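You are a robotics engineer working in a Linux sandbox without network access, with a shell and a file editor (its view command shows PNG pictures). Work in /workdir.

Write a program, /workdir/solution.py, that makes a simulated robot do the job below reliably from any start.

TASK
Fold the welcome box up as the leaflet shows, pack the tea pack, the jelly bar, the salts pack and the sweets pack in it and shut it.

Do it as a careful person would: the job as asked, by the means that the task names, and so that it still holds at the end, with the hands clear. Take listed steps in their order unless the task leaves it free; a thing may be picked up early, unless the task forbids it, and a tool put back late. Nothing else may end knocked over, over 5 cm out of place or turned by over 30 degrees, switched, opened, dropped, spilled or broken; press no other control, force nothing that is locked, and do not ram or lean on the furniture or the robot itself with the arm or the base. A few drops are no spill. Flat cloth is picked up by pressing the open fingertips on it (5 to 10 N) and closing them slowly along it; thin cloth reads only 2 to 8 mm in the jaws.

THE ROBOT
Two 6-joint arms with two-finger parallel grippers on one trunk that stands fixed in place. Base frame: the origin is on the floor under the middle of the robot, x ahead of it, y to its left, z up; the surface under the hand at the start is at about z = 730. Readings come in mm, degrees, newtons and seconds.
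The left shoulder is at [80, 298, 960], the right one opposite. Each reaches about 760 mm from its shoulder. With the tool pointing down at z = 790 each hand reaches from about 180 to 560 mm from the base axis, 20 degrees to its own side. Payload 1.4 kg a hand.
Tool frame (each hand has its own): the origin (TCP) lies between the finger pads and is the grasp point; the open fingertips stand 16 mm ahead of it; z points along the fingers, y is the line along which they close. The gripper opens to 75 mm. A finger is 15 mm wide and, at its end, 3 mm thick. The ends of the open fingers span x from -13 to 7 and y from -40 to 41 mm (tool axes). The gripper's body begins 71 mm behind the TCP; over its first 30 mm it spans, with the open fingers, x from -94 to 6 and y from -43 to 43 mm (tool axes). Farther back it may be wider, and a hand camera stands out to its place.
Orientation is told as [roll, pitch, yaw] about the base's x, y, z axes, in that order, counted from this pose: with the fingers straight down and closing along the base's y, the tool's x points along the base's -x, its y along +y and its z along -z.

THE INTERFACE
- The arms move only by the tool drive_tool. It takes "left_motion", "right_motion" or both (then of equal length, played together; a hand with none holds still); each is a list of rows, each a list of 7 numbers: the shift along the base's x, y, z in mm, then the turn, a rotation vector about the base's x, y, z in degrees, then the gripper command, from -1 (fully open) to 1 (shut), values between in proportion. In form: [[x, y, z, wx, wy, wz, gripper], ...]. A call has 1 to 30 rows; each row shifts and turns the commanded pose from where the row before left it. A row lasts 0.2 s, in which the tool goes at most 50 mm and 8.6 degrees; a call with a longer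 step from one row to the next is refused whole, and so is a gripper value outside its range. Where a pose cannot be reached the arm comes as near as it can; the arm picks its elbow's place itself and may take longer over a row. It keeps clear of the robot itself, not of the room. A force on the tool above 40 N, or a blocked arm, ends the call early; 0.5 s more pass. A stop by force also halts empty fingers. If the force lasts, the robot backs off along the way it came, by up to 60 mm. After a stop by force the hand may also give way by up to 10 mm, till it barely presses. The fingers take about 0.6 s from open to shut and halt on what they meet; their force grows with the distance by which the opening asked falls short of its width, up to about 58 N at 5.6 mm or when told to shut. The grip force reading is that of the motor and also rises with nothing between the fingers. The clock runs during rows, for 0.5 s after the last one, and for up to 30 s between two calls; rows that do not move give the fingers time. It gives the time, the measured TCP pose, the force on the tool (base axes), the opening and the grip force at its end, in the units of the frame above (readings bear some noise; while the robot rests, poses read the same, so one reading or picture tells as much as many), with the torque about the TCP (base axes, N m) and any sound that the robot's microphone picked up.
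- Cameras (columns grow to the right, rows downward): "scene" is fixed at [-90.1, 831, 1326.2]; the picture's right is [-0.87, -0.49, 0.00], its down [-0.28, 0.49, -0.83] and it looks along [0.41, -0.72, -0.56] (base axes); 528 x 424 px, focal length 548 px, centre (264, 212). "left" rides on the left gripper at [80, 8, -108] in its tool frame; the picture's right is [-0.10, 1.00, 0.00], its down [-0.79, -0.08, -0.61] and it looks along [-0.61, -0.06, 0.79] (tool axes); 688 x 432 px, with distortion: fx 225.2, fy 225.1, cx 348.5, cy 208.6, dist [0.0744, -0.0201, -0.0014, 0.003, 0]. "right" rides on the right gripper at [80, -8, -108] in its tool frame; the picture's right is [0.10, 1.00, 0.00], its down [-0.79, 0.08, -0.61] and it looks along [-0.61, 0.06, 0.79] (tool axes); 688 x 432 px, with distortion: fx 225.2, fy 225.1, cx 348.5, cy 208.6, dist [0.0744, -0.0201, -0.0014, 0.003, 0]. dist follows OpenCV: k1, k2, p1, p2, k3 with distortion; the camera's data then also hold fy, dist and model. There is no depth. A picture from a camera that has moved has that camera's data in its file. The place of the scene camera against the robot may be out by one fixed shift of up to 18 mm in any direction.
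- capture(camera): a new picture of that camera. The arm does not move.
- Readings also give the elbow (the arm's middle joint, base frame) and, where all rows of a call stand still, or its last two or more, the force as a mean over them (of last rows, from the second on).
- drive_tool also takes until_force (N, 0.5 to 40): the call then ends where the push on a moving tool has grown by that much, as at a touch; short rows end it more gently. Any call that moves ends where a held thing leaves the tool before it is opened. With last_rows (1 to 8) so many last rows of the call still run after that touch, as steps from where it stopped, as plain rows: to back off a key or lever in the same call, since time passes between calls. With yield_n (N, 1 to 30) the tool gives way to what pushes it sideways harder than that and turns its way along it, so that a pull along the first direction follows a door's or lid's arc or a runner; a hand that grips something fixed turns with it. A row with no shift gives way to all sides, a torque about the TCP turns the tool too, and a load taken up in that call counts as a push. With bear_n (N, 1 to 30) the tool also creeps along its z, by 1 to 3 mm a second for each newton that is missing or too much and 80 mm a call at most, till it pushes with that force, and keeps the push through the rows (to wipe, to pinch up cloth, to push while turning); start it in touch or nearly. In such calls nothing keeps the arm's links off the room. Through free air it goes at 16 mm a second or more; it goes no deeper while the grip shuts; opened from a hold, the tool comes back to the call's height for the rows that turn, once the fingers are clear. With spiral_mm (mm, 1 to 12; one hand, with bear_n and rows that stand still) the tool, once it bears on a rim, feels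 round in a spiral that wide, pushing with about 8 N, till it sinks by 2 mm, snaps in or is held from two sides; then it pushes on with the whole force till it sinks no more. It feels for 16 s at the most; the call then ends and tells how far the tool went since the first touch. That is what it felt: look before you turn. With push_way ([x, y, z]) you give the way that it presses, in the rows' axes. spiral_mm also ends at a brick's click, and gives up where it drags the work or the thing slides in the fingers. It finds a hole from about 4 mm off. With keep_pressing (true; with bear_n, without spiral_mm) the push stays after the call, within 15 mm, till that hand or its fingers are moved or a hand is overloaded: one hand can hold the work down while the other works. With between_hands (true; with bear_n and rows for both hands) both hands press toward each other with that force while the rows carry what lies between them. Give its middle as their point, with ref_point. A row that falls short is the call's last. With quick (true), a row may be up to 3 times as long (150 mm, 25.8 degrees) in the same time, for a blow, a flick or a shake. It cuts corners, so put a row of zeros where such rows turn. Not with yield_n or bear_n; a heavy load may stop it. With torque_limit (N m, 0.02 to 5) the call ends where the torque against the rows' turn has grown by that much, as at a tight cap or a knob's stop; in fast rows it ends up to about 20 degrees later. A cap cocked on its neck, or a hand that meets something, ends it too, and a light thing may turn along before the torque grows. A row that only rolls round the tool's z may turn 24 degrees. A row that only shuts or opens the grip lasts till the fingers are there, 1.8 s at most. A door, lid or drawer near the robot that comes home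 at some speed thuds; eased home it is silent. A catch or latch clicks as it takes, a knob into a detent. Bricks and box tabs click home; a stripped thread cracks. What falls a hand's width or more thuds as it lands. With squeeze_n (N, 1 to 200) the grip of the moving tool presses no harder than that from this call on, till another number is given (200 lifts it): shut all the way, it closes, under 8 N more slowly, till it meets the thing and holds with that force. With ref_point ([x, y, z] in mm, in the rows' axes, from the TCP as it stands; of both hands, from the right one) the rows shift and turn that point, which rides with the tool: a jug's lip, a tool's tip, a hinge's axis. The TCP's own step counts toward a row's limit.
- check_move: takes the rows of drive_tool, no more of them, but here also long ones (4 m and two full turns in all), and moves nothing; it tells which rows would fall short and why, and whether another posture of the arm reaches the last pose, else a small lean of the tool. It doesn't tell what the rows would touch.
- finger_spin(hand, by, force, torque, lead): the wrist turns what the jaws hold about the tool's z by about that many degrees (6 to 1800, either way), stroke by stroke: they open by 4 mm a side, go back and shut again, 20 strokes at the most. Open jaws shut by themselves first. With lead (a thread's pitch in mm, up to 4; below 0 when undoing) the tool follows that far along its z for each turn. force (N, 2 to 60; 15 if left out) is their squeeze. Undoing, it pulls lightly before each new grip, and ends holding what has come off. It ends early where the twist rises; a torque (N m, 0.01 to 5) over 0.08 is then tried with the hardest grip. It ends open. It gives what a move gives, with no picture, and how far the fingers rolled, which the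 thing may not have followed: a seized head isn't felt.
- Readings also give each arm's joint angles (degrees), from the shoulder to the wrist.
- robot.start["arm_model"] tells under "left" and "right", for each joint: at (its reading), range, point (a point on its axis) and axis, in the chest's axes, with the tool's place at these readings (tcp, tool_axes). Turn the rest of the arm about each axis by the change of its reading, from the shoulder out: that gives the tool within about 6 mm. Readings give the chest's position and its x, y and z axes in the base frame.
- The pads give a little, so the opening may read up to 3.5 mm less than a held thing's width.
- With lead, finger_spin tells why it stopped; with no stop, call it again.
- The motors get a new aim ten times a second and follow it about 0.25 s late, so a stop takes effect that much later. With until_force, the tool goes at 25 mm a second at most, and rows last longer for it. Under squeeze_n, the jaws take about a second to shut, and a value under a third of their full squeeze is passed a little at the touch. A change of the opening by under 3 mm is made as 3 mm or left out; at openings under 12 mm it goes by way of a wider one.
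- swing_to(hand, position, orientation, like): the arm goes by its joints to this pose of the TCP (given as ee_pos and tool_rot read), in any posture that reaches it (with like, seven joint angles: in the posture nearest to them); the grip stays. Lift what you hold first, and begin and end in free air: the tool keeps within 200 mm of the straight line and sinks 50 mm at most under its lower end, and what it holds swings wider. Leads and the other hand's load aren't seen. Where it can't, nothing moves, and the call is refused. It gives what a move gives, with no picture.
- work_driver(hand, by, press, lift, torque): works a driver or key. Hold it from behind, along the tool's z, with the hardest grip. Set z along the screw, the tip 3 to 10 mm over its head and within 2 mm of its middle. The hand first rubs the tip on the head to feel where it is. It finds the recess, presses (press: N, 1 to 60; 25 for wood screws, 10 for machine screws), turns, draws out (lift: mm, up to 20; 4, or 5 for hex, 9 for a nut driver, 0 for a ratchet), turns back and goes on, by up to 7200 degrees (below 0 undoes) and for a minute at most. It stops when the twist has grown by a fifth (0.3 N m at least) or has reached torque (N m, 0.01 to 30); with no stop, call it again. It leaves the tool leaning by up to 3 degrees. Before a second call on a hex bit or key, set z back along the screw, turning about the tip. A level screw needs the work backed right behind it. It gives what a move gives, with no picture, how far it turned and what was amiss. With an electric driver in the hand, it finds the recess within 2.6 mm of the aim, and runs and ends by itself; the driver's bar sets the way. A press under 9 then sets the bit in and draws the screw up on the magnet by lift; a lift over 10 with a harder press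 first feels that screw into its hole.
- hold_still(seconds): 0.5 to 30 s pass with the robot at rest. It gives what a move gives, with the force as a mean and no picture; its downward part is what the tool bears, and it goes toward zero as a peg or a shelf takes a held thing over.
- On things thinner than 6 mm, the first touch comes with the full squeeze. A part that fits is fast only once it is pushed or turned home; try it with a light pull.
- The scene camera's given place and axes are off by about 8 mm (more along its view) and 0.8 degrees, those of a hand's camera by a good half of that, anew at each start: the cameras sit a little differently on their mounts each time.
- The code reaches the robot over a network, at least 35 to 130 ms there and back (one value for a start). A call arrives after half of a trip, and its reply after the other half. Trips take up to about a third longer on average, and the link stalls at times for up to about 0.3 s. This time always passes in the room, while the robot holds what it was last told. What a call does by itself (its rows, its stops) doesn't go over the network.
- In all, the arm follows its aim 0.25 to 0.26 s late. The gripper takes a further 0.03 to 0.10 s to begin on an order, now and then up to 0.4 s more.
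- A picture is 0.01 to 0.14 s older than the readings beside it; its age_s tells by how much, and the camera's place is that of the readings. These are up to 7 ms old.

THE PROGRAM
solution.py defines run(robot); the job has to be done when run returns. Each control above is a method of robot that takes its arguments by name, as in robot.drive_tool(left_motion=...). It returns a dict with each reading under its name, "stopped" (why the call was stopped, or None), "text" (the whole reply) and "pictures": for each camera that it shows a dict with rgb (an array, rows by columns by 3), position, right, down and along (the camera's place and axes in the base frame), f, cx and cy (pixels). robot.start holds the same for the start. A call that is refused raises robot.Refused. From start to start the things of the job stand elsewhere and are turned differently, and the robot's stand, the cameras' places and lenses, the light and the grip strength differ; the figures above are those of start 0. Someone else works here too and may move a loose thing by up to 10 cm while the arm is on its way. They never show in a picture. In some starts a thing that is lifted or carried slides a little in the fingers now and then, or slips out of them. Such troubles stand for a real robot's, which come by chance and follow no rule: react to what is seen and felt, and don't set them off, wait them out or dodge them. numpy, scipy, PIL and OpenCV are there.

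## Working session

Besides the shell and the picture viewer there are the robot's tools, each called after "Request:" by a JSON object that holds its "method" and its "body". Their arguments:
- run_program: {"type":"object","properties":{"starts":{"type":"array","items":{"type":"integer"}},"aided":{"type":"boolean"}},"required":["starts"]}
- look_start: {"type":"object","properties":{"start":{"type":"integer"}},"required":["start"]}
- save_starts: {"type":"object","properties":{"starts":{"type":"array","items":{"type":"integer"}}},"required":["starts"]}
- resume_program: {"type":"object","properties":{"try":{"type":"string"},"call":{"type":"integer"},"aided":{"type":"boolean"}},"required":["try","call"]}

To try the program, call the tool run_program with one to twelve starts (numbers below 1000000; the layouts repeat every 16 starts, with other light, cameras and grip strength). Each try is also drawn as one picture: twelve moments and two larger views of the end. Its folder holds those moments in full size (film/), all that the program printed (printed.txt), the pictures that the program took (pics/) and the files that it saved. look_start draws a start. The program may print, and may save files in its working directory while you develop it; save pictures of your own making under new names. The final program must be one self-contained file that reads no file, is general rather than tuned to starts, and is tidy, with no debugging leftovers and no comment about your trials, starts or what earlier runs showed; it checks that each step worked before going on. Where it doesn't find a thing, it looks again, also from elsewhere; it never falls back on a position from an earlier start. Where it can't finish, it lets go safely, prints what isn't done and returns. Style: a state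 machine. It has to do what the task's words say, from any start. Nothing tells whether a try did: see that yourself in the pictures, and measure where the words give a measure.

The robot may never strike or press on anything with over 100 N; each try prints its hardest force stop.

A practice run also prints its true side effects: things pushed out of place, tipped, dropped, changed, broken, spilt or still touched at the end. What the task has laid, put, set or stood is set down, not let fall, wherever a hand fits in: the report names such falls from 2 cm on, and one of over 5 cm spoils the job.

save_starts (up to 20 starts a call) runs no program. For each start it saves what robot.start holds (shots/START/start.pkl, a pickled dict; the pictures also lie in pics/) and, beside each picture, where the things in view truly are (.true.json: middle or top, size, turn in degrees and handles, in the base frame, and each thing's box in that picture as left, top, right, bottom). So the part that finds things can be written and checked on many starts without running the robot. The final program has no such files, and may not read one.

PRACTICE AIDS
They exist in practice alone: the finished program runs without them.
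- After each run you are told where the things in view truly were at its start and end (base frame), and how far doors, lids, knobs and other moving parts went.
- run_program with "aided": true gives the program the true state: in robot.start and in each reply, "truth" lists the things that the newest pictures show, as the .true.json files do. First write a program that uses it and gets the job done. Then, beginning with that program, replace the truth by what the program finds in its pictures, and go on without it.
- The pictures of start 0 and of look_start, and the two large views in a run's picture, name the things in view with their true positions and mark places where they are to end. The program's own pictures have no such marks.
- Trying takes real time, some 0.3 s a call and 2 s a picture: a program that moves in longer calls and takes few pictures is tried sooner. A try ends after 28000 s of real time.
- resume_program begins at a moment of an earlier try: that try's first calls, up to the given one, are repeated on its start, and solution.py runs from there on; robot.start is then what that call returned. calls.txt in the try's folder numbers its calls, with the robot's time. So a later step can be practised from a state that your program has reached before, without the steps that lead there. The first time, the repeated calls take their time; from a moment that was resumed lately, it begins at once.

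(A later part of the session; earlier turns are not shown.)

```bash
cd /workdir; cat w/steps2.py
```

```text
from aid import *
from steps import pos,holder,press,edge_h,BACK,wait,relocate,shift_pack,drag
MID=vec(-1,0,14.5)
def hull(w):
    P=[(x,s*(w/2+t),z) for s in(1,-1) for x,t,z in((6.5,3,14.5),(-8.5,3,14.5),(6.5,22,-60),(-55,22,-60))]
    P+=[(x,y,z) for x in(6,-94) for y in(-43,43) for z in(-71,-101)]
    P+=[(80+x,y,-108+z) for x in(-15,15) for y in(-26,26) for z in(-15,15)]
    P+=[(-44+45*cosd(a),45*sind(a),z) for a in range(0,360,45) for z in(-150,-210)]
    return np.array(P)
def low(g):
    z=(g.tcp+hull(g.width)@g.frame.T)[:,2]-730; return [round(z[a:b].min()) for a,b in((0,8),(8,16),(16,24),(24,40))]
def feas(H,s,goals):
    poses,w=H.plan(s,goals); arm=H.arms[s]; rows=[]
    for a,b in zip([(*arm.told,0)]+poses,poses): rows.append([*(b[0]-a[0]),*turn_vector(b[1]@a[1].T),-1])
    try: t=H.robot.check_move(**{NAME[s]+'_motion':np.array(rows).tolist()})['text']
    except H.robot.Refused as e: t=str(e)
    return f'w{w:.0f} '+t[:420].replace('\n',' ')
def park(H,s,w=60): H.move({s:H.at(s,(-10,215,130),attitude(0,10,0,10),w)})
def catch(H,s,name,p,C,w=60):
    p=vec(*p,0)
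    def G(an,inw,z,y,pt,lam,C=0,D=0,w=w,al=0):
        return H.at(s,p+X*(al+(15 if an is BACK else 0))-Y*inw+z*Z,attitude(y,pt,0,lam),w,1,push=-C*Y-D*Z,anchor=an)
    H.move({s:G(BACK,-10,30,-10,-6,5)}); tlook(H,s)
    H.move({s:[G(BACK,-10,0,-10,-6,5),G(BACK,-10,0,-10,-6,5,0,2),G(BACK,-2,0,-10,-6,5,0,2),G(BACK,0,0,-10,-6,5,C,2),G(BACK,0,3,-10,-6,5,C),G(BACK,0,8,-10,10,5,C),G(BACK,0,10,-10,25,5,C)]},speed=60); h=edge_h(H,name)
    H.move({s:[G(BACK,0,10,4,25,5,C),G(TIP,0,0,4,25,8,C,1.5)]},speed=60); print('catch',name,f'{h:.1f} {edge_h(H,name):.1f}')
    return G
def on_ear(H,s,end,a,e,beta,c,u,v,w=0,back=0,f=0,finger=0):
    r=vec(end*cosd(a),0,sind(a)); n=vec(-end*sind(a),0,cosd(a)); eh=Y*cosd(e)+n*sind(e)
    z=-(cosd(beta)*eh+sind(beta)*r); x=c*(sind(beta)*eh-cosd(beta)*r)
    return H.at(s,vec(56*end,90.5,.8)+u*r+v*eh-back*z,np.array([x,np.cross(z,x),z]).T,w,finger,push=-f*Z,anchor=MID)
def carry(H,to,n):
    """yields k/n while moving the believed place to (x,y,yaw)"""
    p0=H.belief.place.copy()
    for k in range(1,n+1):
        if to is not None: H.belief.place[:]=p0+(vec(to[0],to[1],p0[2],to[2])-p0)*k/n
        yield k/n
def lift(H,s,end,to,beta=35,top=86,e=33,u=28,v=17):
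    o=-s; name=cname(('back ear' if end>0 else 'front ear',s)); pt=-end*beta
    G=catch(H,s,name,(74 if end>0 else -89,140.5),5); an=BACK if end>0 else TIP
    H.move({s:[G(TIP,3,0,0,15,30,3,1.5),G(TIP,15,0,0,8,90-e,2,1.5)]},speed=70)
    H.move({s:[G(an,22,1,0,pt/2,90-e,1,1),G(an,30,3,0,pt,90-e,.5,.5)]},speed=70)
    A=lambda a,w=0,back=0,f=0,finger=0: on_ear(H,s,end,a,e,beta,end,u,v,w,back,f,finger)
    H.move({s:[A(3,w,finger=1) for w in(45,30,15,0)]},speed=25,rest=2)
    H.move({s:A(20)},speed=60)
    g=H.goal[o]; H.move({o:[g.shifted(),g.shifted((0,0,70))]},speed=120); park(H,o)
    H.move({s:[A(20+(top-20)*k,f=1.5*k) for k in carry(H,to,5)]},speed=70,spin=30); wait(H,3); print('peak',H.robot.ang())
    H.move({s:[A(a) for a in np.linspace(top,top*.55,3)]},spin=30)
    H.move({s:[A(top*.55,30),A(top*.55,30,50)]}); relocate(H,s); print('rest',H.robot.ang())
def over(H,s,end,a0,a1,to,beta=40,u=26,v=-5,hold=4):
    A=lambda a,w=0,back=0,f=0: on_ear(H,s,end,a,0,beta,1,u,v,w,back,f)
    B=lambda w,back=0: on_ear(H,s,end,a0,8,beta,1,u,v,w,back)
    H.move({s:B(40,70)}); tlook(H,s)
    H.move({s:B(40)},speed=80); H.move({s:B(0)},rest=1)
    H.move({s:[A(a0+(90-a0)*k,f=k) for k in carry(H,to,3)]},speed=80,spin=30)
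    print(feas(H,s,[A(a,f=3) for a in range(100,161,10)]))
    H.move({s:[A(a,f=np.interp(a,[90,150],[1,3])) for a in np.linspace(90,a1,5)[1:]]},speed=80,spin=30)
    wait(H,hold); print('peak',H.robot.ang())
    H.move({s:[A(a) for a in np.linspace(a1,a1*.57,4)]},spin=35)
    H.move({s:[A(a1*.57,40),A(a1*.57,40,70)]}); relocate(H,s); print('rest',H.robot.ang())
def lift(H,s,end,to,top=86,e=33,u=28,v=17):
    o=-s; name=cname(('back ear' if end>0 else 'front ear',s)); b0=0 if end>0 else 25
    G=catch(H,s,name,(76 if end>0 else -89,140.5),5)
    H.move({s:[G(TIP,3,0,0,15,30,3,1.5),G(TIP,15,0,0,5+b0/3,90-e,2,1.5),G(TIP,27,1,0,b0,90-e,1,1)]},speed=70)
    def A(a,w=0,back=0,f=0,finger=0,t=0):
        g=on_ear(H,s,end,a,e,np.interp(a,[0,40],[b0,35]),end,u,v,w,back,f,finger)
        g.push=g.push+H.at(s,Z,np.eye(3),0,push=t*vec(-end*sind(a),0,cosd(a))).push; return g
    H.move({s:[A(0,w,finger=end) for w in(45,30,15,4)]},speed=25,rest=1)
    H.move({s:[A(a,4,t=.5+a/16) for a in(10,20,30,40)]},speed=60)
    H.move({s:[A(40,0,t=3),A(40,0)]},speed=60)
    g=H.goal[o]; H.move({o:[g.shifted(),g.shifted((0,0,70))]},speed=120); park(H,o)
    H.move({s:[A(40+(top-40)*k,f=1.5*k) for k in carry(H,to,3)]},speed=70,spin=30); wait(H,3); print('peak',H.robot.ang())
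    H.move({s:[A(a) for a in np.linspace(top,top*.55,3)]},spin=30)
    H.move({s:[A(top*.55,30),A(top*.55,30,50)]}); relocate(H,s); print('rest',H.robot.ang())
def over(H,s,end,a0,a1,to,to2,beta=44,u=31,v=23,hold=4):
    A=lambda a,w=0,back=0,f=0,e=-3: on_ear(H,s,end,a,e,beta,1,u,v,w,back,f)
    print(feas(H,s,[A(a0,60,70,e=8),A(a0,60,e=8)]))
    H.move({s:A(a0,60,70,e=8)}); tlook(H,s)
    H.move({s:A(a0,60,e=8)},speed=80); H.move({s:[A(a0,w,e=8) for w in(40,20,0)]},rest=1)
    H.move({s:[A(a0+(100-a0)*k,f=k) for k in carry(H,to,3)]},speed=80,spin=30)
    print(feas(H,s,[A(a,f=3) for a in range(110,161,10)]))
    H.move({s:[A(a,f=np.interp(a,[90,150],[1,3])) for a in np.linspace(100,a1,5)[1:]]},speed=80,spin=30)
    wait(H,hold); print('peak',H.robot.ang())
    H.move({s:[A(a) for a in np.linspace(a1,100,4)]},spin=35)
    H.move({s:[A(100+(a1*.56-100)*k) for k in carry(H,to2,2)]},speed=80,spin=30)
    H.move({s:[A(a1*.56,40),A(a1*.56,40,70)]}); relocate(H,s); print('rest',H.robot.ang())
def fork(H,s,end,b1,e=33,u=30,v=17):
    o=-s; name=cname(('back ear' if end>0 else 'front ear',s)); b0=0 if end>0 else 25
    G=catch(H,s,name,(78 if end>0 else -91,140.5),5)
    H.move({s:[G(TIP,3,0,0,15,30,3,1.5),G(TIP,15,0,0,5+b0/3,90-e,2,1.5),G(TIP,27,1,0,b0,90-e,1,1)]},speed=70)
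    def A(a,w=0,finger=0,t=0):
        g=on_ear(H,s,end,a,e,np.interp(a,[0,42],[b0,b1]),end,u,v,w,0,0,finger)
        g.push=H.at(s,Z,np.eye(3),0,push=t*vec(-end*sind(a),0,cosd(a))).push; return g
    H.move({s:[A(0,w,finger=end) for w in(45,30,15,4)]},speed=25,rest=1)
    H.move({s:[A(a,4,t=.5+a/13) for a in(10,20,30,42)]},speed=60,rest=2)
    H.move({s:[A(42,0,t=3.5),A(42,0)]},speed=60)
    g=H.goal[o]; H.move({o:[g.shifted(),g.shifted((0,0,70))]},speed=120); park(H,o)
def roll_over(H,s,end,a0,e0,a1,to,to2,beta=44,u=30,v=17,hold=4):
    A=lambda a,w=0,back=0,f=0,e=-3: on_ear(H,s,end,a,e,beta,1,u,v,w,back,f)
    for k in carry(H,to,3): H.move({s:A(a0+(100-a0)*k,f=1.5*k,e=np.interp(k,[0,.7],[e0,-4]))},speed=80,spin=30)
    print(feas(H,s,[A(a,f=3) for a in range(110,161,10)]))
    for aa in np.array_split(np.linspace(100,a1,5)[1:],2): H.move({s:[A(a,f=np.interp(a,[90,150],[1,3])) for a in aa]},speed=80,spin=30)
    wait(H,hold); print('peak',H.robot.ang())
    H.move({s:[A(a) for a in np.linspace(a1,100,4)]},spin=35)
    H.move({s:[A(100+(a1*.54-100)*k) for k in carry(H,to2,2)]},speed=80,spin=30)
    H.move({s:[A(a1*.54,30),A(a1*.54,30,60)]}); relocate(H,s); print('rest',H.robot.ang())
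def back_wall(H,s):
    fork(H,s,1,44); roll_over(H,s,1,42,33,152,(395,0,18),(385,0,15))
def front_wall(H,s):
    e,u,v,top=33,30,17,86
    fork(H,s,-1,37); A=lambda a,w=0,back=0,f=0: on_ear(H,s,-1,a,e,37,-1,u,v,w,back,f)
    H.move({s:[A(42+(top-42)*k,f=1.5*k) for k in carry(H,(385,0,0),3)]},speed=70,spin=30); wait(H,3); print('peak',H.robot.ang())
    H.move({s:[A(top+(48-top)*k) for k in carry(H,(405,0,0),3)]},spin=30)
    H.move({s:[A(48,30),A(48,30,50)]}); relocate(H,s); print('rest',H.robot.ang()); mark(H,'f1')
    A=lambda w,back=0: on_ear(H,s,-1,58,12,44,1,30,17,w,back)
    print(feas(H,s,[A(50,70),A(50)]))
    H.move({s:A(50,70)}); tlook(H,s)
    H.move({s:A(50)},speed=80); H.move({s:[A(w) for w in(30,15,0)]},rest=1)
    roll_over(H,s,-1,58,12,152,(370,0,-12),(380,0,0))
def release(H,o):
    g=H.goal[o]; H.move({o:[g.shifted(),g.shifted((0,0,90))]},speed=120); park(H,o)
def hold_in(H,o,p=(-15,28),F=15,f=(0,0)):
    R=attitude(-90,25,0,8); H.move({o:H.at(o,(*p,110),R,0)}); tlook(H,o)
    H.move({o:[H.at(o,(*p,15),R,0),H.at(o,(*p,0),R,0),H.at(o,(*p,1.6),R,0,push=(*f,-F))]},speed=110)
def ear(H,s,end,top=145,u=17,rad=40,hold=2):
    a=H.belief.angle('back' if end>0 else 'front'); name=cname(('back ear' if end>0 else 'front ear',s))
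    r=vec(end*cosd(a),0,sind(a)); n=vec(-end*sind(a),0,cosd(a))
    def A(e,f=0,up=0,rad=rad):
        eh=Y*cosd(e)+n*sind(e); t=n*cosd(e)-Y*sind(e)
        R=attitude(-90,np.interp(e,[45,100],[52 if end>0 else 45,42]),20*end*cosd(max(e,0)))
        return H.at(s,vec(56*end,90.5,.8)+u*r+rad*eh-4*t+up*Z,R,0,push=f*t,anchor=BACK)
    F=lambda e: .3+e/75
    H.move({s:A(-25,0,35,80)}); H.move({s:[A(-25,0,3,70),A(-20)]},speed=80); H.settle(s)
    for ee in np.array_split(np.linspace(0,top,9),3): H.move({s:[A(e,F(e)) for e in ee]},speed=70)
    x=press(H,s,n*cosd(top)-Y*sind(top),1.5,2); wait(H,hold); pk=T(H,name,'FW','BW')
    H.move({s:[A(e) for e in np.linspace(top,top*.45,4)]+[A(top*.45,0,45,60)]},speed=100); print('ear',name,'extra',round(x),'peak',pk,'rest',H.robot.ang())
def raise_side(H,s,x=-15,r=48):
    G=catch(H,s,cname(('inner',s)),(x,209),4.5,w=70)
    H.move({s:[G(TIP,0,3,0,25,28,3.5),G(TIP,6,5,0,25,54,2)]},speed=70); H.move({s:[G(TIP,45,6,0,25,54,1)]},speed=70)
    def A(a,f=0,out=0):
        t=vec(0,-sind(a),cosd(a)); return H.at(s,vec(x,93+r*cosd(a)+out,r*sind(a))-1.5*t,attitude(0,25,0,np.interp(a,[25,90],[54,30])),70,1,push=f*t)
    for aa in((15,30,45),(60,75),(92,)): H.move({s:[A(a,.5+a/30) for a in aa]},speed=70)
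    press(H,s,-Y,1.5,2); wait(H,2); print('peak',H.robot.ang())
    H.move({s:[A(75),A(55),A(35),A(30,0,60)]},speed=110); tlook(H,s); print('rest',H.robot.ang())
def roll_side(H,s,x=-15):
    def A(outer,inner,f=(0,0,0)):
        d=vec(*outer)-vec(*inner); lean=np.degrees(np.arctan2(-d[1],d[0]))
        return H.at(s,vec(x,*outer),attitude(0,25,0,lean),np.linalg.norm(d),1,push=f)
    def W(a,r=40): return 93+r*cosd(a)+2*sind(a),r*sind(a)-2*cosd(a)
    def L(p,lean,w): return p[0]-w*cosd(lean),p[1]+w*sind(lean)
    H.move({s:[A((200,30),L((200,30),55,12)),A(W(30),L(W(30),55,12))]},speed=100)
    H.move({s:[A(W(a),L(W(a),55,w),(0,-a/35,0)) for a,w in((50,25),(70,42),(90,55))]},speed=70)
    for phis in((-55,-30),(0,25),(45,65),(80,90)):
        gs=[]
        for ph in phis:
            r=np.interp(ph,[-60,0,90],[36,40,43]); inner=(89.5-r*cosd(ph)-2*sind(ph),59-r*sind(ph))
            outer=(94,min(40,inner[1]-np.interp(ph,[25,70],[12,0])))
            gs.append(A(outer,inner,(0,-np.interp(ph,[-30,60,90],[4,2,0]),-np.interp(ph,[-55,0,60,90],[1,3,3,1]))))
        H.move({s:gs},speed=50,rest=1)
    g=H.goal[s]; H.move({s:g.shifted(width=0,push=-2*Z)},rest=3); print('pinched',H.robot.ang())
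    H.move({s:[g.shifted(width=24),g.shifted((0,0,80),width=24)]},speed=100); tlook(H,s); print('rest',H.robot.ang())
def chain_point(a,phi,r,off=1.0):
    d=lambda t: vec(cosd(t),sind(t))
    return vec(93,.8)+57*d(a)+5*d(a+phi/2)+r*d(a+phi)+off*d(a+phi-90)
def roll_side(H,s,x=-15,a0=49,r=40):
    def A(p,lean,w,f=(0,0),pitch=25): return H.at(s,vec(x,*p),attitude(0,pitch,0,lean),w,-1,push=(0,*f))
    def K(a,phi,lean,w=None,f=0):
        p=chain_point(a,phi,r)
        if w is None: w=(94.5-p[0])/cosd(lean)
        return A(p,lean,w,f*vec(cosd(a+phi+90),sind(a+phi+90)))
    g=H.goal[s]; H.move({s:[A((205,85),55,70),A((215,55),58,0)]})
    H.move({s:[A(chain_point(a0,0,r,14),58,0)]},speed=100)
    H.move({s:[K(a0+10,8,58,0,.3),K(72,22,55,10,.6)]},speed=70)
    H.move({s:[K(84,40,48,35,1),K(90,62,36,52,1.3)]},speed=70)
    H.move({s:[K(90,78,28,None,1.5),K(90,95,18,None,1.5)]},speed=50)
    H.move({s:[K(90,112,9,None,1.5),K(90,130,2,None,1.2)]},speed=50)
    H.move({s:[K(90,145,0,None,1),K(90,160,0,None,.5)]},speed=40)
    H.move({s:[K(90,172,0)]},speed=30,rest=2)
    G=lambda w,z=19: H.at(s,vec(x,90.5,z),attitude(0,25,0,0),w)
    H.move({s:G(4)},rest=3); H.move({s:G(0)},rest=3); print('pinched',H.robot.ang())
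    H.move({s:G(24)},rest=2); H.move({s:G(24,100)},speed=100); tlook(H,s); print('rest',H.robot.ang())
def prefold(H,s,x=-15,r=17,top=132):
    G=catch(H,s,cname(('inner',s)),(x,209),4.5,w=70)
    H.move({s:[G(TIP,0,3,0,25,28,3.5),G(TIP,6,5,0,25,54,2)]},speed=70); H.move({s:[G(TIP,38,8,0,25,54,1)]},speed=70)
    def P(a,d,w=0,finger=0,f=0,back=0):
        return H.at(s,vec(x,*chain_point(a,d-a,r+back,0)),attitude(0,25,0,90-d),w,finger,push=-f*Z)
    H.move({s:[P(4,36,w,1,f) for w,f in((45,0),(30,0),(15,.3),(0,.7))]},speed=25,rest=2)
    release(H,-s)
    print(feas(H,s,[P(8,d) for d in (60,90,110,120,130,140)]))
    H.move({s:[P(8,d,f=f) for d,f in((55,1),(75,1.5),(95,2))]},speed=70,spin=30)
    H.move({s:[P(10,d,f=f) for d,f in((115,2.5),(top,2.5))]},speed=70,spin=30); wait(H,3); print('peak',H.robot.ang())
    H.move({s:[P(a,top,f=f) for a,f in((35,1.5),(60,1))]},speed=70); wait(H,2); print('peak',H.robot.ang())
    H.move({s:[P(45,115),P(32,100)]},speed=70)
    H.move({s:[P(32,100,30),P(32,100,30,back=70)]}); relocate(H,s); print('rest',H.robot.ang())
def roll_side(H,s,x=-15,a0=30,r=42):
    def O(p,lean,w,f=(0,0)): return H.at(s,vec(x,*p),attitude(0,25,0,lean),w,1,push=(0,*f))
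    def W(a,r=48,off=1.5): return 93+r*cosd(a)+off*sind(a),r*sind(a)-off*cosd(a)
    def K(phi,z,f=0,y=94.5):
        p=chain_point(90,phi,r); d=vec(y,z)-p
        return O((y,z),np.degrees(np.arctan2(-d[1],d[0])),np.linalg.norm(d),f*vec(cosd(180+phi),sind(180+phi))+(-.8,0))
    H.move({s:[O((195,60),50,0),O((175,22),54,0),O(W(a0,42,10),54,0)]},speed=100)
    H.move({s:[O(W(a),54,0,(a-20)/50*vec(-sind(a),cosd(a))) for a in(40,55,70,82)]},speed=70)
    H.move({s:[O(W(84,50),54,w,(-1,0)) for w in(25,55)]},speed=50)
    H.move({s:[K(65,46,.3),K(85,44,.7),K(100,40,1)]},speed=50)
    H.move({s:[K(115,34,1.3),K(130,29,1.3)]},speed=50)
    H.move({s:[K(145,24,1),K(160,20,.5)]},speed=40)
    G=lambda w,z=19: H.at(s,vec(x,90.5,z),attitude(0,25,0,0),w)
    H.move({s:G(12)},speed=30,rest=2)
    H.move({s:G(0)},rest=4); print('pinched',H.robot.ang())
    H.move({s:G(24)},rest=2); H.move({s:G(24,100)},speed=100); tlook(H,s); print('rest',H.robot.ang())
def chain_pt(a,t,i,r,off=1.0):
    d=lambda t: vec(cosd(t),sind(t))
    return vec(93,.8)+57*d(a)+5*d(a+t)+r*d(a+t+i)+off*d(a+t+i-90)
def roll_side(H,s,x=-15,a0=45,r=45):
    def A(p,lean,w,f=(0,0),pitch=25): return H.at(s,vec(x,*p),attitude(0,pitch,0,lean),w,-1,push=(0,*f))
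    def K(a,t,i,lean,w=None,f=0,r=r):
        p=chain_pt(a,t,i,r)
        if w is None: w=(94.5-p[0])/cosd(lean)
        return A(p,lean,w,f*vec(cosd(a+t+i+90),sind(a+t+i+90)))
    H.move({s:[A((205,85),55,70),A((215,55),58,0)]})
    H.move({s:[A(chain_pt(a0,0,0,r,14),58,0)]},speed=100)
    H.move({s:[K(a0+10,0,0,58,0,.3),K(72,2,2,55,0,.6),K(88,5,4,50,0,1)]},speed=70)
    for k in ((98,12,10,45,10,2),(100,25,12,42,25,2.5),(98,42,12,36,45,2.5),(95,60,12,28,55,2.5),(92,75,16,18,None,2.5)):
        H.move({s:K(*k)},speed=50)
    for k in ((90,78,32,8,None,2.5,43),(90,78,50,2,None,2.5,42),(90,80,66,0,None,2,41),(90,82,80,0,None,1,40)):
        H.move({s:K(*k)},speed=40)
    G=lambda w,z=19: H.at(s,vec(x,90.5,z),attitude(0,25,0,0),w)
    H.move({s:G(12)},speed=30,rest=2)
    H.move({s:G(0)},rest=4); print('pinched',H.robot.ang()); mark(H,'p')
    H.move({s:H.goal[s].shifted(push=-8*Z)},rest=4,speed=40); H.move({s:G(0)},speed=40)
    H.move({s:G(24)},rest=2); H.move({s:G(24,100)},speed=100); tlook(H,s); print('rest',H.robot.ang())
def nudge(H,s,end,top=94):
    a0=H.belief.angle('back' if end>0 else 'front'); r,y=(118,108) if end>0 else (44,68)
    def A(a,off=0,up=0,out=0):
        return H.at(s,vec(end*(56+r*cosd(a)+off),y+out,r*sind(a)+up),attitude(-90,40,end*(90-a)*.6),50,end,anchor=TIP)
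    g=A(a0,25,30,45) if end>0 else A(a0,15,45,20)
    H.move({s:[g,A(a0,25 if end>0 else 15)]})
    H.move({s:[A(a) for a in np.linspace(a0,top,3)]},speed=80,rest=2)
    H.move({s:[A(80,15),A(80,15,40,45)]}); print('nudge',H.robot.ang())
def raise_side(H,s,x=-15,r=48):
    G=catch(H,s,cname(('inner',s)),(x,209),4.5,w=70)
    H.move({s:[G(TIP,0,3,0,25,28,3.5),G(TIP,6,5,0,25,54,2)]},speed=70); H.move({s:[G(TIP,45,6,0,25,54,1)]},speed=70)
    def A(a,f=0,out=0):
        t=vec(0,-sind(a),cosd(a)); return H.at(s,vec(x,93+r*cosd(a)+out,r*sind(a))-1.5*t,attitude(0,25,0,np.interp(a,[25,90],[54,30])),70,1,push=f*t)
    H.move({s:[A(a,.5+a/50) for a in (15,30,45,60,75)]},speed=70,rest=4)
    H.move({s:[A(55),A(35),A(30,0,60)]},speed=110); tlook(H,s); print('rest',H.robot.ang())
def roll_side(H,s,x=-15,a0=36,r=45):
    def A(p,lean,w,f=(0,0),pitch=25): return H.at(s,vec(x,*p),attitude(0,pitch,0,lean),w,-1,push=(0,*f))
    def K(a,t,i,lean,w=None,f=0,r=r):
        p=chain_pt(a,t,i,r)
        if w is None: w=(94.5-p[0])/cosd(lean)
        return A(p,lean,w,f*vec(cosd(a+t+i+90),sind(a+t+i+90)))
    H.move({s:[A((215,85),55,70),A((220,45),58,0)]})
    H.move({s:[A(chain_pt(a0,0,0,r,14),58,0)]},speed=100)
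    H.move({s:[K(a0+15,0,0,58,0,.3),K(72,2,2,55,0,.6),K(88,5,4,50,0,1)]},speed=70)
    for k in ((93,12,10,45,10,2),(94,28,12,42,25,2.5),(93,45,12,36,45,2.5),(92,62,12,28,55,2.5),(91,75,16,18,None,2.5)):
        H.move({s:K(*k)},speed=50)
    for k in ((90,78,32,8,None,2.5,43),(90,78,50,2,None,2.5,42),(90,80,66,0,None,2,41),(90,82,80,0,None,1,40)):
        H.move({s:K(*k)},speed=40)
        if np.linalg.norm(H.miss(s))>20: raise Trouble('jam')
    G=lambda w,z=19: H.at(s,vec(x,90.5,z),attitude(0,25,0,0),w)
    H.move({s:G(12)},speed=30,rest=2)
    H.move({s:G(0)},rest=4); print('pinched',H.robot.ang()); mark(H,'p')
    H.move({s:H.goal[s].shifted(push=-8*Z)},rest=4,speed=40); H.move({s:G(0)},speed=40)
    H.move({s:G(24)},rest=2); H.move({s:G(24,100)},speed=100); tlook(H,s); print('rest',H.robot.ang())
def hold_in(H,o,p=(-15,28),F=15,f=(0,0),out=8):
    R=attitude(-90,25,0,out); H.move({o:H.at(o,(*p,110),R,0)}); tlook(H,o)
    H.move({o:[H.at(o,(*p,25),R,0)]},speed=130); H.move({o:[H.at(o,(*p,0),R,0),H.at(o,(*p,1.6),R,0,push=(*f,-F))]},speed=80)
def brace(H,o,y=93):
    R=attitude(-90,12); A=lambda w,z,f=0: H.at(o,(0,y,z),R,w,push=-f*Z,anchor=MID)
    H.move({o:[A(75,130),A(75,85)]}); tlook(H,o)
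    H.move({o:A(75,62)},speed=70); H.settle(o,1)
    H.move({o:A(75,57,3)},speed=40,rest=1)
    for w,z,f in((62,55,4),(50,52,5),(38,48,6),(32,45,8)): H.move({o:A(w,z,f)},speed=40,rest=1)
def ear(H,s,end,top=146,u=26,rad=38,hold=2):
    a=H.belief.angle('back' if end>0 else 'front'); name=cname(('back ear' if end>0 else 'front ear',s))
    r=vec(end*cosd(a),0,sind(a)); n=vec(-end*sind(a),0,cosd(a))
    def A(e,f=0,up=0,rad=rad):
        eh=Y*cosd(e)+n*sind(e); t=n*cosd(e)-Y*sind(e)
        R=attitude(-90,np.interp(e,[45,100],[45,40]),end*np.interp(e,[0,140],[6,-14]))
        return H.at(s,vec(56*end,90.5,.8)+u*r+rad*eh-4*t+up*Z,R,0,push=f*t,anchor=BACK)
    F=lambda e: .3+e/75
    H.move({s:A(-25,0,45,85)}); H.move({s:[A(-25,0,8,70),A(-30,0,4)]},speed=80)
    for ee in np.array_split(np.linspace(0,top,9),2): H.move({s:[A(e,F(e)) for e in ee]},speed=70)
    x=press(H,s,n*cosd(top)-Y*sind(top),1.5,2); wait(H,hold); pk=T(H,name,'FW','BW')
    H.move({s:[A(e) for e in np.linspace(top,top*.45,4)]+[A(top*.45,0,45,60)]},speed=100); print('ear',name,'extra',round(x),'peak',pk,'rest',H.robot.ang())
def ear(H,s,end,top=146,u=27,rad=38,hold=2):
    a=H.belief.angle('back' if end>0 else 'front'); name=cname(('back ear' if end>0 else 'front ear',s))
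    r=vec(end*cosd(a),0,sind(a)); n=vec(-end*sind(a),0,cosd(a))
    def A(e,f=0,up=0,rad=rad):
        eh=Y*cosd(e)+n*sind(e); t=n*cosd(e)-Y*sind(e); p=vec(56*end,90.5,.8)+u*r+rad*eh+up*Z
        if end>0: return H.at(s,p-(3+4*abs(cosd(e)))*t,attitude(0,np.interp(e,[0,90],[28,34]),0,np.interp(e,[20,140],[46,18])),0,push=f*t,anchor=MID)
        return H.at(s,p-4*t,attitude(-90,np.interp(e,[45,100],[45,40]),np.interp(e,[0,140],[-10,14])),0,push=f*t,anchor=BACK)
    F=lambda e: .3+e/75
    H.move({s:A(-15,0,45,95)}); H.move({s:[A(-20,0,8,70),A(-25,0,4)]},speed=80)
    for ee in np.array_split(np.linspace(0,top,9),2): H.move({s:[A(e,F(e)) for e in ee]},speed=70)
    x=press(H,s,n*cosd(top)-Y*sind(top),1.5,2); wait(H,hold); pk=T(H,name,'FW','BW')
    H.move({s:[A(e) for e in np.linspace(top,top*.45,4)]+[A(top*.45,0,10,55).shifted(s*35*turn(H.belief.place[3]*Z)[:,1]+25*Z)]},speed=100); print('ear',name,'extra',round(x),'peak',pk,'rest',H.robot.ang())
def drag(H,x,y,yaw,F=4,spot=(-10,125),R=attitude(0,25,0,8)):
    b=H.belief
    H.move({s:[H.at(s,(*spot,90),R,0),H.at(s,(*spot,25),R,0)] for s in SIDES}); H.move({s:[H.at(s,(*spot,0),R,0),H.at(s,(*spot,1),R,0,push=-F*Z)] for s in SIDES},speed=80)
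    e0={s:H.miss(s) for s in SIDES}
    p0=b.place.copy(); d=vec(x,y,p0[2],yaw)-p0; paths={s:[] for s in SIDES}; st={s:H.goal[s].point for s in SIDES}
    for k in (.33,.66,1):
        b.place[:]=p0+k*d
        for s in SIDES:
            g=H.at(s,(*spot,1),R,0,push=-F*Z); u=g.point-st[s]; g.push=g.push+.45*F*u/max(np.linalg.norm(u),5); paths[s].append(g)
    H.move(paths,speed=80,rest=1); print('drag miss',[fm(H.miss(s)-e0[s]) for s in SIDES],H.robot.ang())
    g={s:H.goal[s] for s in SIDES}; H.move({s:g[s].shifted(-1.5*(H.miss(s)-e0[s])*(1,1,0),push=g[s].push) for s in SIDES},speed=80,rest=1); H.goal.update(g)
    print('drag miss',[fm(H.miss(s)-e0[s]) for s in SIDES],H.robot.ang())
    e=np.mean([H.miss(s)-e0[s] for s in SIDES],axis=0); b.place[:2]+=e[:2]; b.loosen(6,3)
    H.move({s:[H.at(s,(*spot,1),R,0),H.at(s,(spot[0],spot[1]+30,110),R,60)] for s in SIDES})
    relocate(H,*SIDES)
def side_park(H,s,z=90): H.move({s:H.at(s,(-10,215,z),attitude(0,10,0,10),70)})
def nudge_back(H,s,top=97):
    a0=H.belief.angle('back')
    def A(a,up=0):
        return H.at(s,vec(56+219*cosd(a),45,219*sind(a)+up),attitude(-90,25,np.interp(a,[50,95],[-32,-8])),70,1,anchor=vec(0,0,-10))
    H.move({s:[H.at(s,(0,130,260),attitude(-90,25,-10),70),A(90,45),A(a0,50),A(a0-7,25),A(a0-7)]})
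    H.move({s:[A(a) for a in np.linspace(a0,top,4)]},speed=130,rest=1)
    H.move({s:[A(80),A(78,50),H.at(s,(0,170,260),attitude(-90,25,-10),70)]}); print('nudge',H.robot.ang())
def straddle(H,o,y=28,F=15,out=0):
    R=attitude(-90,25,6,out); A=lambda x,z,f=0: H.at(o,(x,y,z),R,75,1,push=-f*Z)
    H.move({o:A(-20,110)}); tlook(H,o)
    H.move({o:[A(-20,22),A(14,12)]},speed=110); H.settle(o,1); H.move({o:[A(14,0),A(14,1.6,F)]},speed=80)
def straddle(H,o,y=28,F=15,out=0,x=-4,down=True):
    R=attitude(-90,25,0,out); A=lambda x,z,w,f=0: H.at(o,(x,y,z),R,w,1,push=-f*Z)
    if down:
        H.move({o:A(x-4,110,75)}); tlook(H,o)
        H.move({o:A(x-4,22,75)},speed=110); H.move({o:[A(x,0,75),A(x,1.6,75,F)]},speed=80)
    x=pos(H,o)[0]; H.move({o:[A(x,1.6,w,F) for w in np.linspace(75,x+57,5)[1:]]},speed=20)
def roll_side(H,s,x=-15,a0=36):
    def A(p,lean,w,f=(0,0),pitch=25): return H.at(s,vec(x,*p),attitude(0,pitch,0,lean),w,-1,push=(0,*f))
    def K(a,t,i,lean,w=None,f=0,r=45,down=0):
        p=chain_pt(a,t,i,r)
        if w is None: w=(94.5-p[0])/cosd(lean)
        return A(p,lean,w,f*vec(cosd(a+t+i+90),sind(a+t+i+90))-(0,down))
    H.move({s:[A((207,85),55,70,pitch=15),A((207,48),58,0,pitch=15)]})
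    H.move({s:[A(chain_pt(a0,0,0,45,14),58,0,pitch=20)]},speed=100)
    H.move({s:[K(a0+15,0,0,58,0,.3),K(72,2,2,55,0,.6),K(88,5,4,50,0,1)]},speed=70)
    for k in ((91,12,10,45,10,2),(91,28,12,42,25,2.5),(91,45,12,38,45,2.5),(90,62,12,35,52,2.5),(90,70,12,35,None,3,33,1),(90,80,12,35,None,4,20,3),(90,88,10,35,None,4,10,8),(90,90,10,35,None,4,8,14)):
        H.move({s:K(*k)},speed=50)
    mark(H,'v')
    for k in ((90,90,20,28,None,7,14,6),(90,90,35,18,None,7,19,2),(90,90,52,8,None,5,24),(90,90,68,2,None,3,30),(90,90,80,0,None,1,36)):
        H.move({s:K(*k)},speed=40)
    G=lambda w,z=19: H.at(s,vec(x,90.5,z),attitude(0,25,0,0),w)
    H.move({s:G(12)},speed=30,rest=2)
    H.move({s:G(0)},rest=4); print('pinched',H.robot.ang()); mark(H,'p')
    H.move({s:H.goal[s].shifted(push=-8*Z)},rest=4,speed=40); H.move({s:G(0)},speed=40)
    H.move({s:G(24)},rest=2); H.move({s:G(24,100)},speed=100); tlook(H,s); print('rest',H.robot.ang())
def roll_side(H,s,x=0,a0=36):
    def A(p,lean,w,f=(0,0),pitch=20,x=x): return H.at(s,vec(x,*p),attitude(0,pitch,0,lean),w,-1,push=(0,*f))
    def K(a,t,i,lean,w=None,f=0,r=45,down=0,y=94.5):
        p=chain_pt(a,t,i,r)
        if w is None: w=(y-p[0])/cosd(lean)
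        return A(p,lean,w,f*vec(cosd(a+t+i+90),sind(a+t+i+90))-(0,down))
    H.move({s:[A((207,85),55,70,pitch=15,x=0),A((207,48),58,0,pitch=15,x=0)]})
    H.move({s:[A(chain_pt(a0,0,0,45,14),58,0,pitch=20,x=0)]},speed=100)
    H.move({s:[K(a0+15,0,0,52,0,.3,38),K(68,2,2,40,0,.6,38),K(74,2,2,34,48,.6,40)]},speed=70)
    H.move({s:[K(88,5,4,32,48,1),K(91,12,10,30,48,2),K(91,28,12,26,50,2.5)]},speed=70)
    for k in ((91,45,12,24,None,2.5,45,0,101),(90,58,12,30,None,2.5,45,0,98),(90,65,12,33,None,3,33,1),(90,75,12,33,None,4,20,3),(90,85,10,33,None,4,11,8),(90,90,10,33,None,4,9,14),(90,90,10,33,None,4,8,20)):
        H.move({s:K(*k)},speed=50)
    mark(H,'v')
    for k in ((90,90,20,28,None,7,14,6),(90,90,35,18,None,7,19,2),(90,90,52,8,None,5,24),(90,90,68,2,None,3,30),(90,90,80,0,None,1,36)):
        H.move({s:K(*k)},speed=40)
    G=lambda w,z=19: H.at(s,vec(x,90.5,z),attitude(0,25,0,0),w)
    H.move({s:G(12)},speed=30,rest=2)
    H.move({s:G(0)},rest=4); print('pinched',H.robot.ang()); mark(H,'p')
    H.move({s:H.goal[s].shifted(push=-8*Z)},rest=4,speed=40); H.move({s:G(0)},speed=40)
    H.move({s:G(24)},rest=2); H.move({s:G(24,100)},speed=100); tlook(H,s); print('rest',H.robot.ang())
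def clamp_goal(H,o,w,z,f=0,y=90.5): return H.at(o,(1,y,z),attitude(0,32),w,push=-f*Z)
def clamp_down(H,o):
    H.move({o:clamp_goal(H,o,50,95,y=95)}); tlook(H,o)
    H.move({o:[clamp_goal(H,o,34,70,y=95),clamp_goal(H,o,34,18,y=95),clamp_goal(H,o,12,14,y=92),clamp_goal(H,o,12,1.6,6,y=91)]},speed=80)
def pull_back(H,s,top=93):
    a0=H.belief.angle('back')
    def A(a,up=0): return H.at(s,vec(56+219*cosd(a),45,219*sind(a)+up),attitude(0,np.interp(a,[50,95],[34,18])),0,anchor=vec(6.5,0,-8))
    H.move({s:[H.at(s,(0,130,250),attitude(0,20),0),A(80,45),A(a0-6,50),A(a0-6)]})
    H.move({s:[A(a) for a in np.linspace(a0,top,4)]},speed=130,rest=1); press(H,s,-X,2,2)
    H.move({-s:clamp_goal(H,-s,0,1.6,4)},rest=5,squeeze_n=10); H.move({-s:clamp_goal(H,-s,0,1.6,14)})
    H.move({s:[A(84),A(84,50),H.at(s,(-10,120,250),attitude(0,20),75)]}); print('pulled',H.robot.ang())
def push_front(H,s,y=54,F=12,x=-2):
    R=attitude(-90,22,0,0); A=lambda x,z,w,f=0: H.at(s,(x,y,z),R,w,1,push=-f*Z)
    H.move({s:A(x-6,110,75)}); tlook(H,s)
    H.move({s:A(x-6,22,75)},speed=110); H.move({s:[A(x,0,75),A(x,1.6,75,F)]},speed=80)
    x=pos(H,s)[0]; H.move({s:[A(x,1.6,w,F) for w in np.linspace(75,x+56,3)[1:]]},speed=20,rest=2)
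    H.move({-s:H.goal[-s]},rest=2,squeeze_n=200)
    H.move({s:[A(x,1.6,x+56),A(x-4,8,70),A(x-4,110,70)]},speed=120); print('pushed',H.robot.ang())
def roll_side(H,s,x=-15,a0=36):
    def A(p,lean,w,f=(0,0),pitch=25,x=x): return H.at(s,vec(x,*p),attitude(0,pitch,0,lean),w,-1,push=(0,*f))
    def K(a,t,i,lean,w=None,f=0,r=45,y=94.5):
        p=chain_pt(a,t,i,r)
        if w is None: w=(y-p[0])/cosd(lean)
        return A(p,lean,w,f*vec(cosd(a+t+i+90),sind(a+t+i+90)))
    H.move({s:[A((207,85),55,70,pitch=15,x=0),A((207,48),58,0,pitch=15,x=0)]})
    H.move({s:[A(chain_pt(a0,0,0,45,14),58,0,pitch=20,x=0)]},speed=100)
    H.move({s:[K(a0+15,0,0,52,0,.3,38),K(68,2,2,40,0,.6,38),K(74,2,2,34,48,.6,40)]},speed=70)
    H.move({s:[K(88,5,4,32,48,1),K(91,12,10,30,48,2),K(91,28,12,26,50,2.5)]},speed=70)
    for k in ((91,45,12,24,None,2.5,45,101),(90,60,12,28,None,2.5,45,98),(90,76,12,22,None,2.5,42),(90,88,14,16,None,2.5,38),(90,90,30,10,None,2.5,36),(90,90,50,4,None,2.5,36),(90,90,66,0,None,2,36),(90,90,80,0,None,1,36)):
        H.move({s:K(*k)},speed=50)
    G=lambda w,z=21: H.at(s,vec(x,90.5,z),attitude(0,25,0,0),w)
    H.move({s:G(0)},rest=4); print('pinched',H.robot.ang()); mark(H,'p')
    H.move({s:G(24)},rest=2); H.move({s:G(24,100)},speed=100); tlook(H,s); print('rest',H.robot.ang())
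def clamp_down(H,o,first=True):
    if first: H.move({o:clamp_goal(H,o,50,95,y=95)})
    tlook(H,o)
    H.move({o:[clamp_goal(H,o,34,70,y=95),clamp_goal(H,o,34,18,y=95),clamp_goal(H,o,12,14,y=90)]},speed=80); H.move({o:[clamp_goal(H,o,12,2,y=89),clamp_goal(H,o,12,1.6,4,y=89)]},speed=80)
def clamp_goal(H,o,w,z,f=0,y=90.5): return H.at(o,(4,y,z),attitude(0,32),w,push=(.2*f,0,-f))
def pull_back(H,s,top=93):
    a0=H.belief.angle('back')
    def A(a,up=0): return H.at(s,vec(56+219*cosd(a),45,219*sind(a)+up),attitude(0,np.interp(a,[50,95],[34,18])),0,anchor=vec(6.5,0,-8))
    H.move({s:[H.at(s,(0,130,250),attitude(0,20),0),A(80,45),A(a0-6,50),A(a0-6)]})
    H.move({s:[A(a) for a in np.linspace(a0,top,4)]},speed=130,rest=1); press(H,s,-X,2,2)
    H.move({-s:clamp_goal(H,-s,0,1.6,1)},rest=6,squeeze_n=4); H.move({-s:clamp_goal(H,-s,0,1.6,12)})
    H.move({s:[A(84),A(84,50),H.at(s,(-10,120,250),attitude(0,20),75)]}); print('pulled',H.robot.ang())
def push_front(H,s,y=60,F=15,x=-2):
    R=attitude(-90,22,0,0); A=lambda x,z,w,f=0: H.at(s,(x,y,z),R,w,1,push=(.2*f,0,-f))
    H.move({s:A(x-6,110,75)}); tlook(H,s)
    H.move({s:A(x-6,22,75)},speed=110); H.move({s:[A(x,0,75),A(x,1.6,75,F)]},speed=80)
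    for _ in range(3):
        x=pos(H,s)[0]; w=H.arms[s].width
        if x-w>-58.5: break
        H.move({s:A(x,1.6,x+56.5,F)},speed=20,rest=2)
    H.move({-s:H.goal[-s]},rest=2,squeeze_n=200); H.move({-s:clamp_goal(H,-s,0,1.6,14)})
    H.move({s:[A(x,1.6,x+56),A(x-4,8,70),A(x-4,110,70)]},speed=120); print('pushed',H.robot.ang())
```

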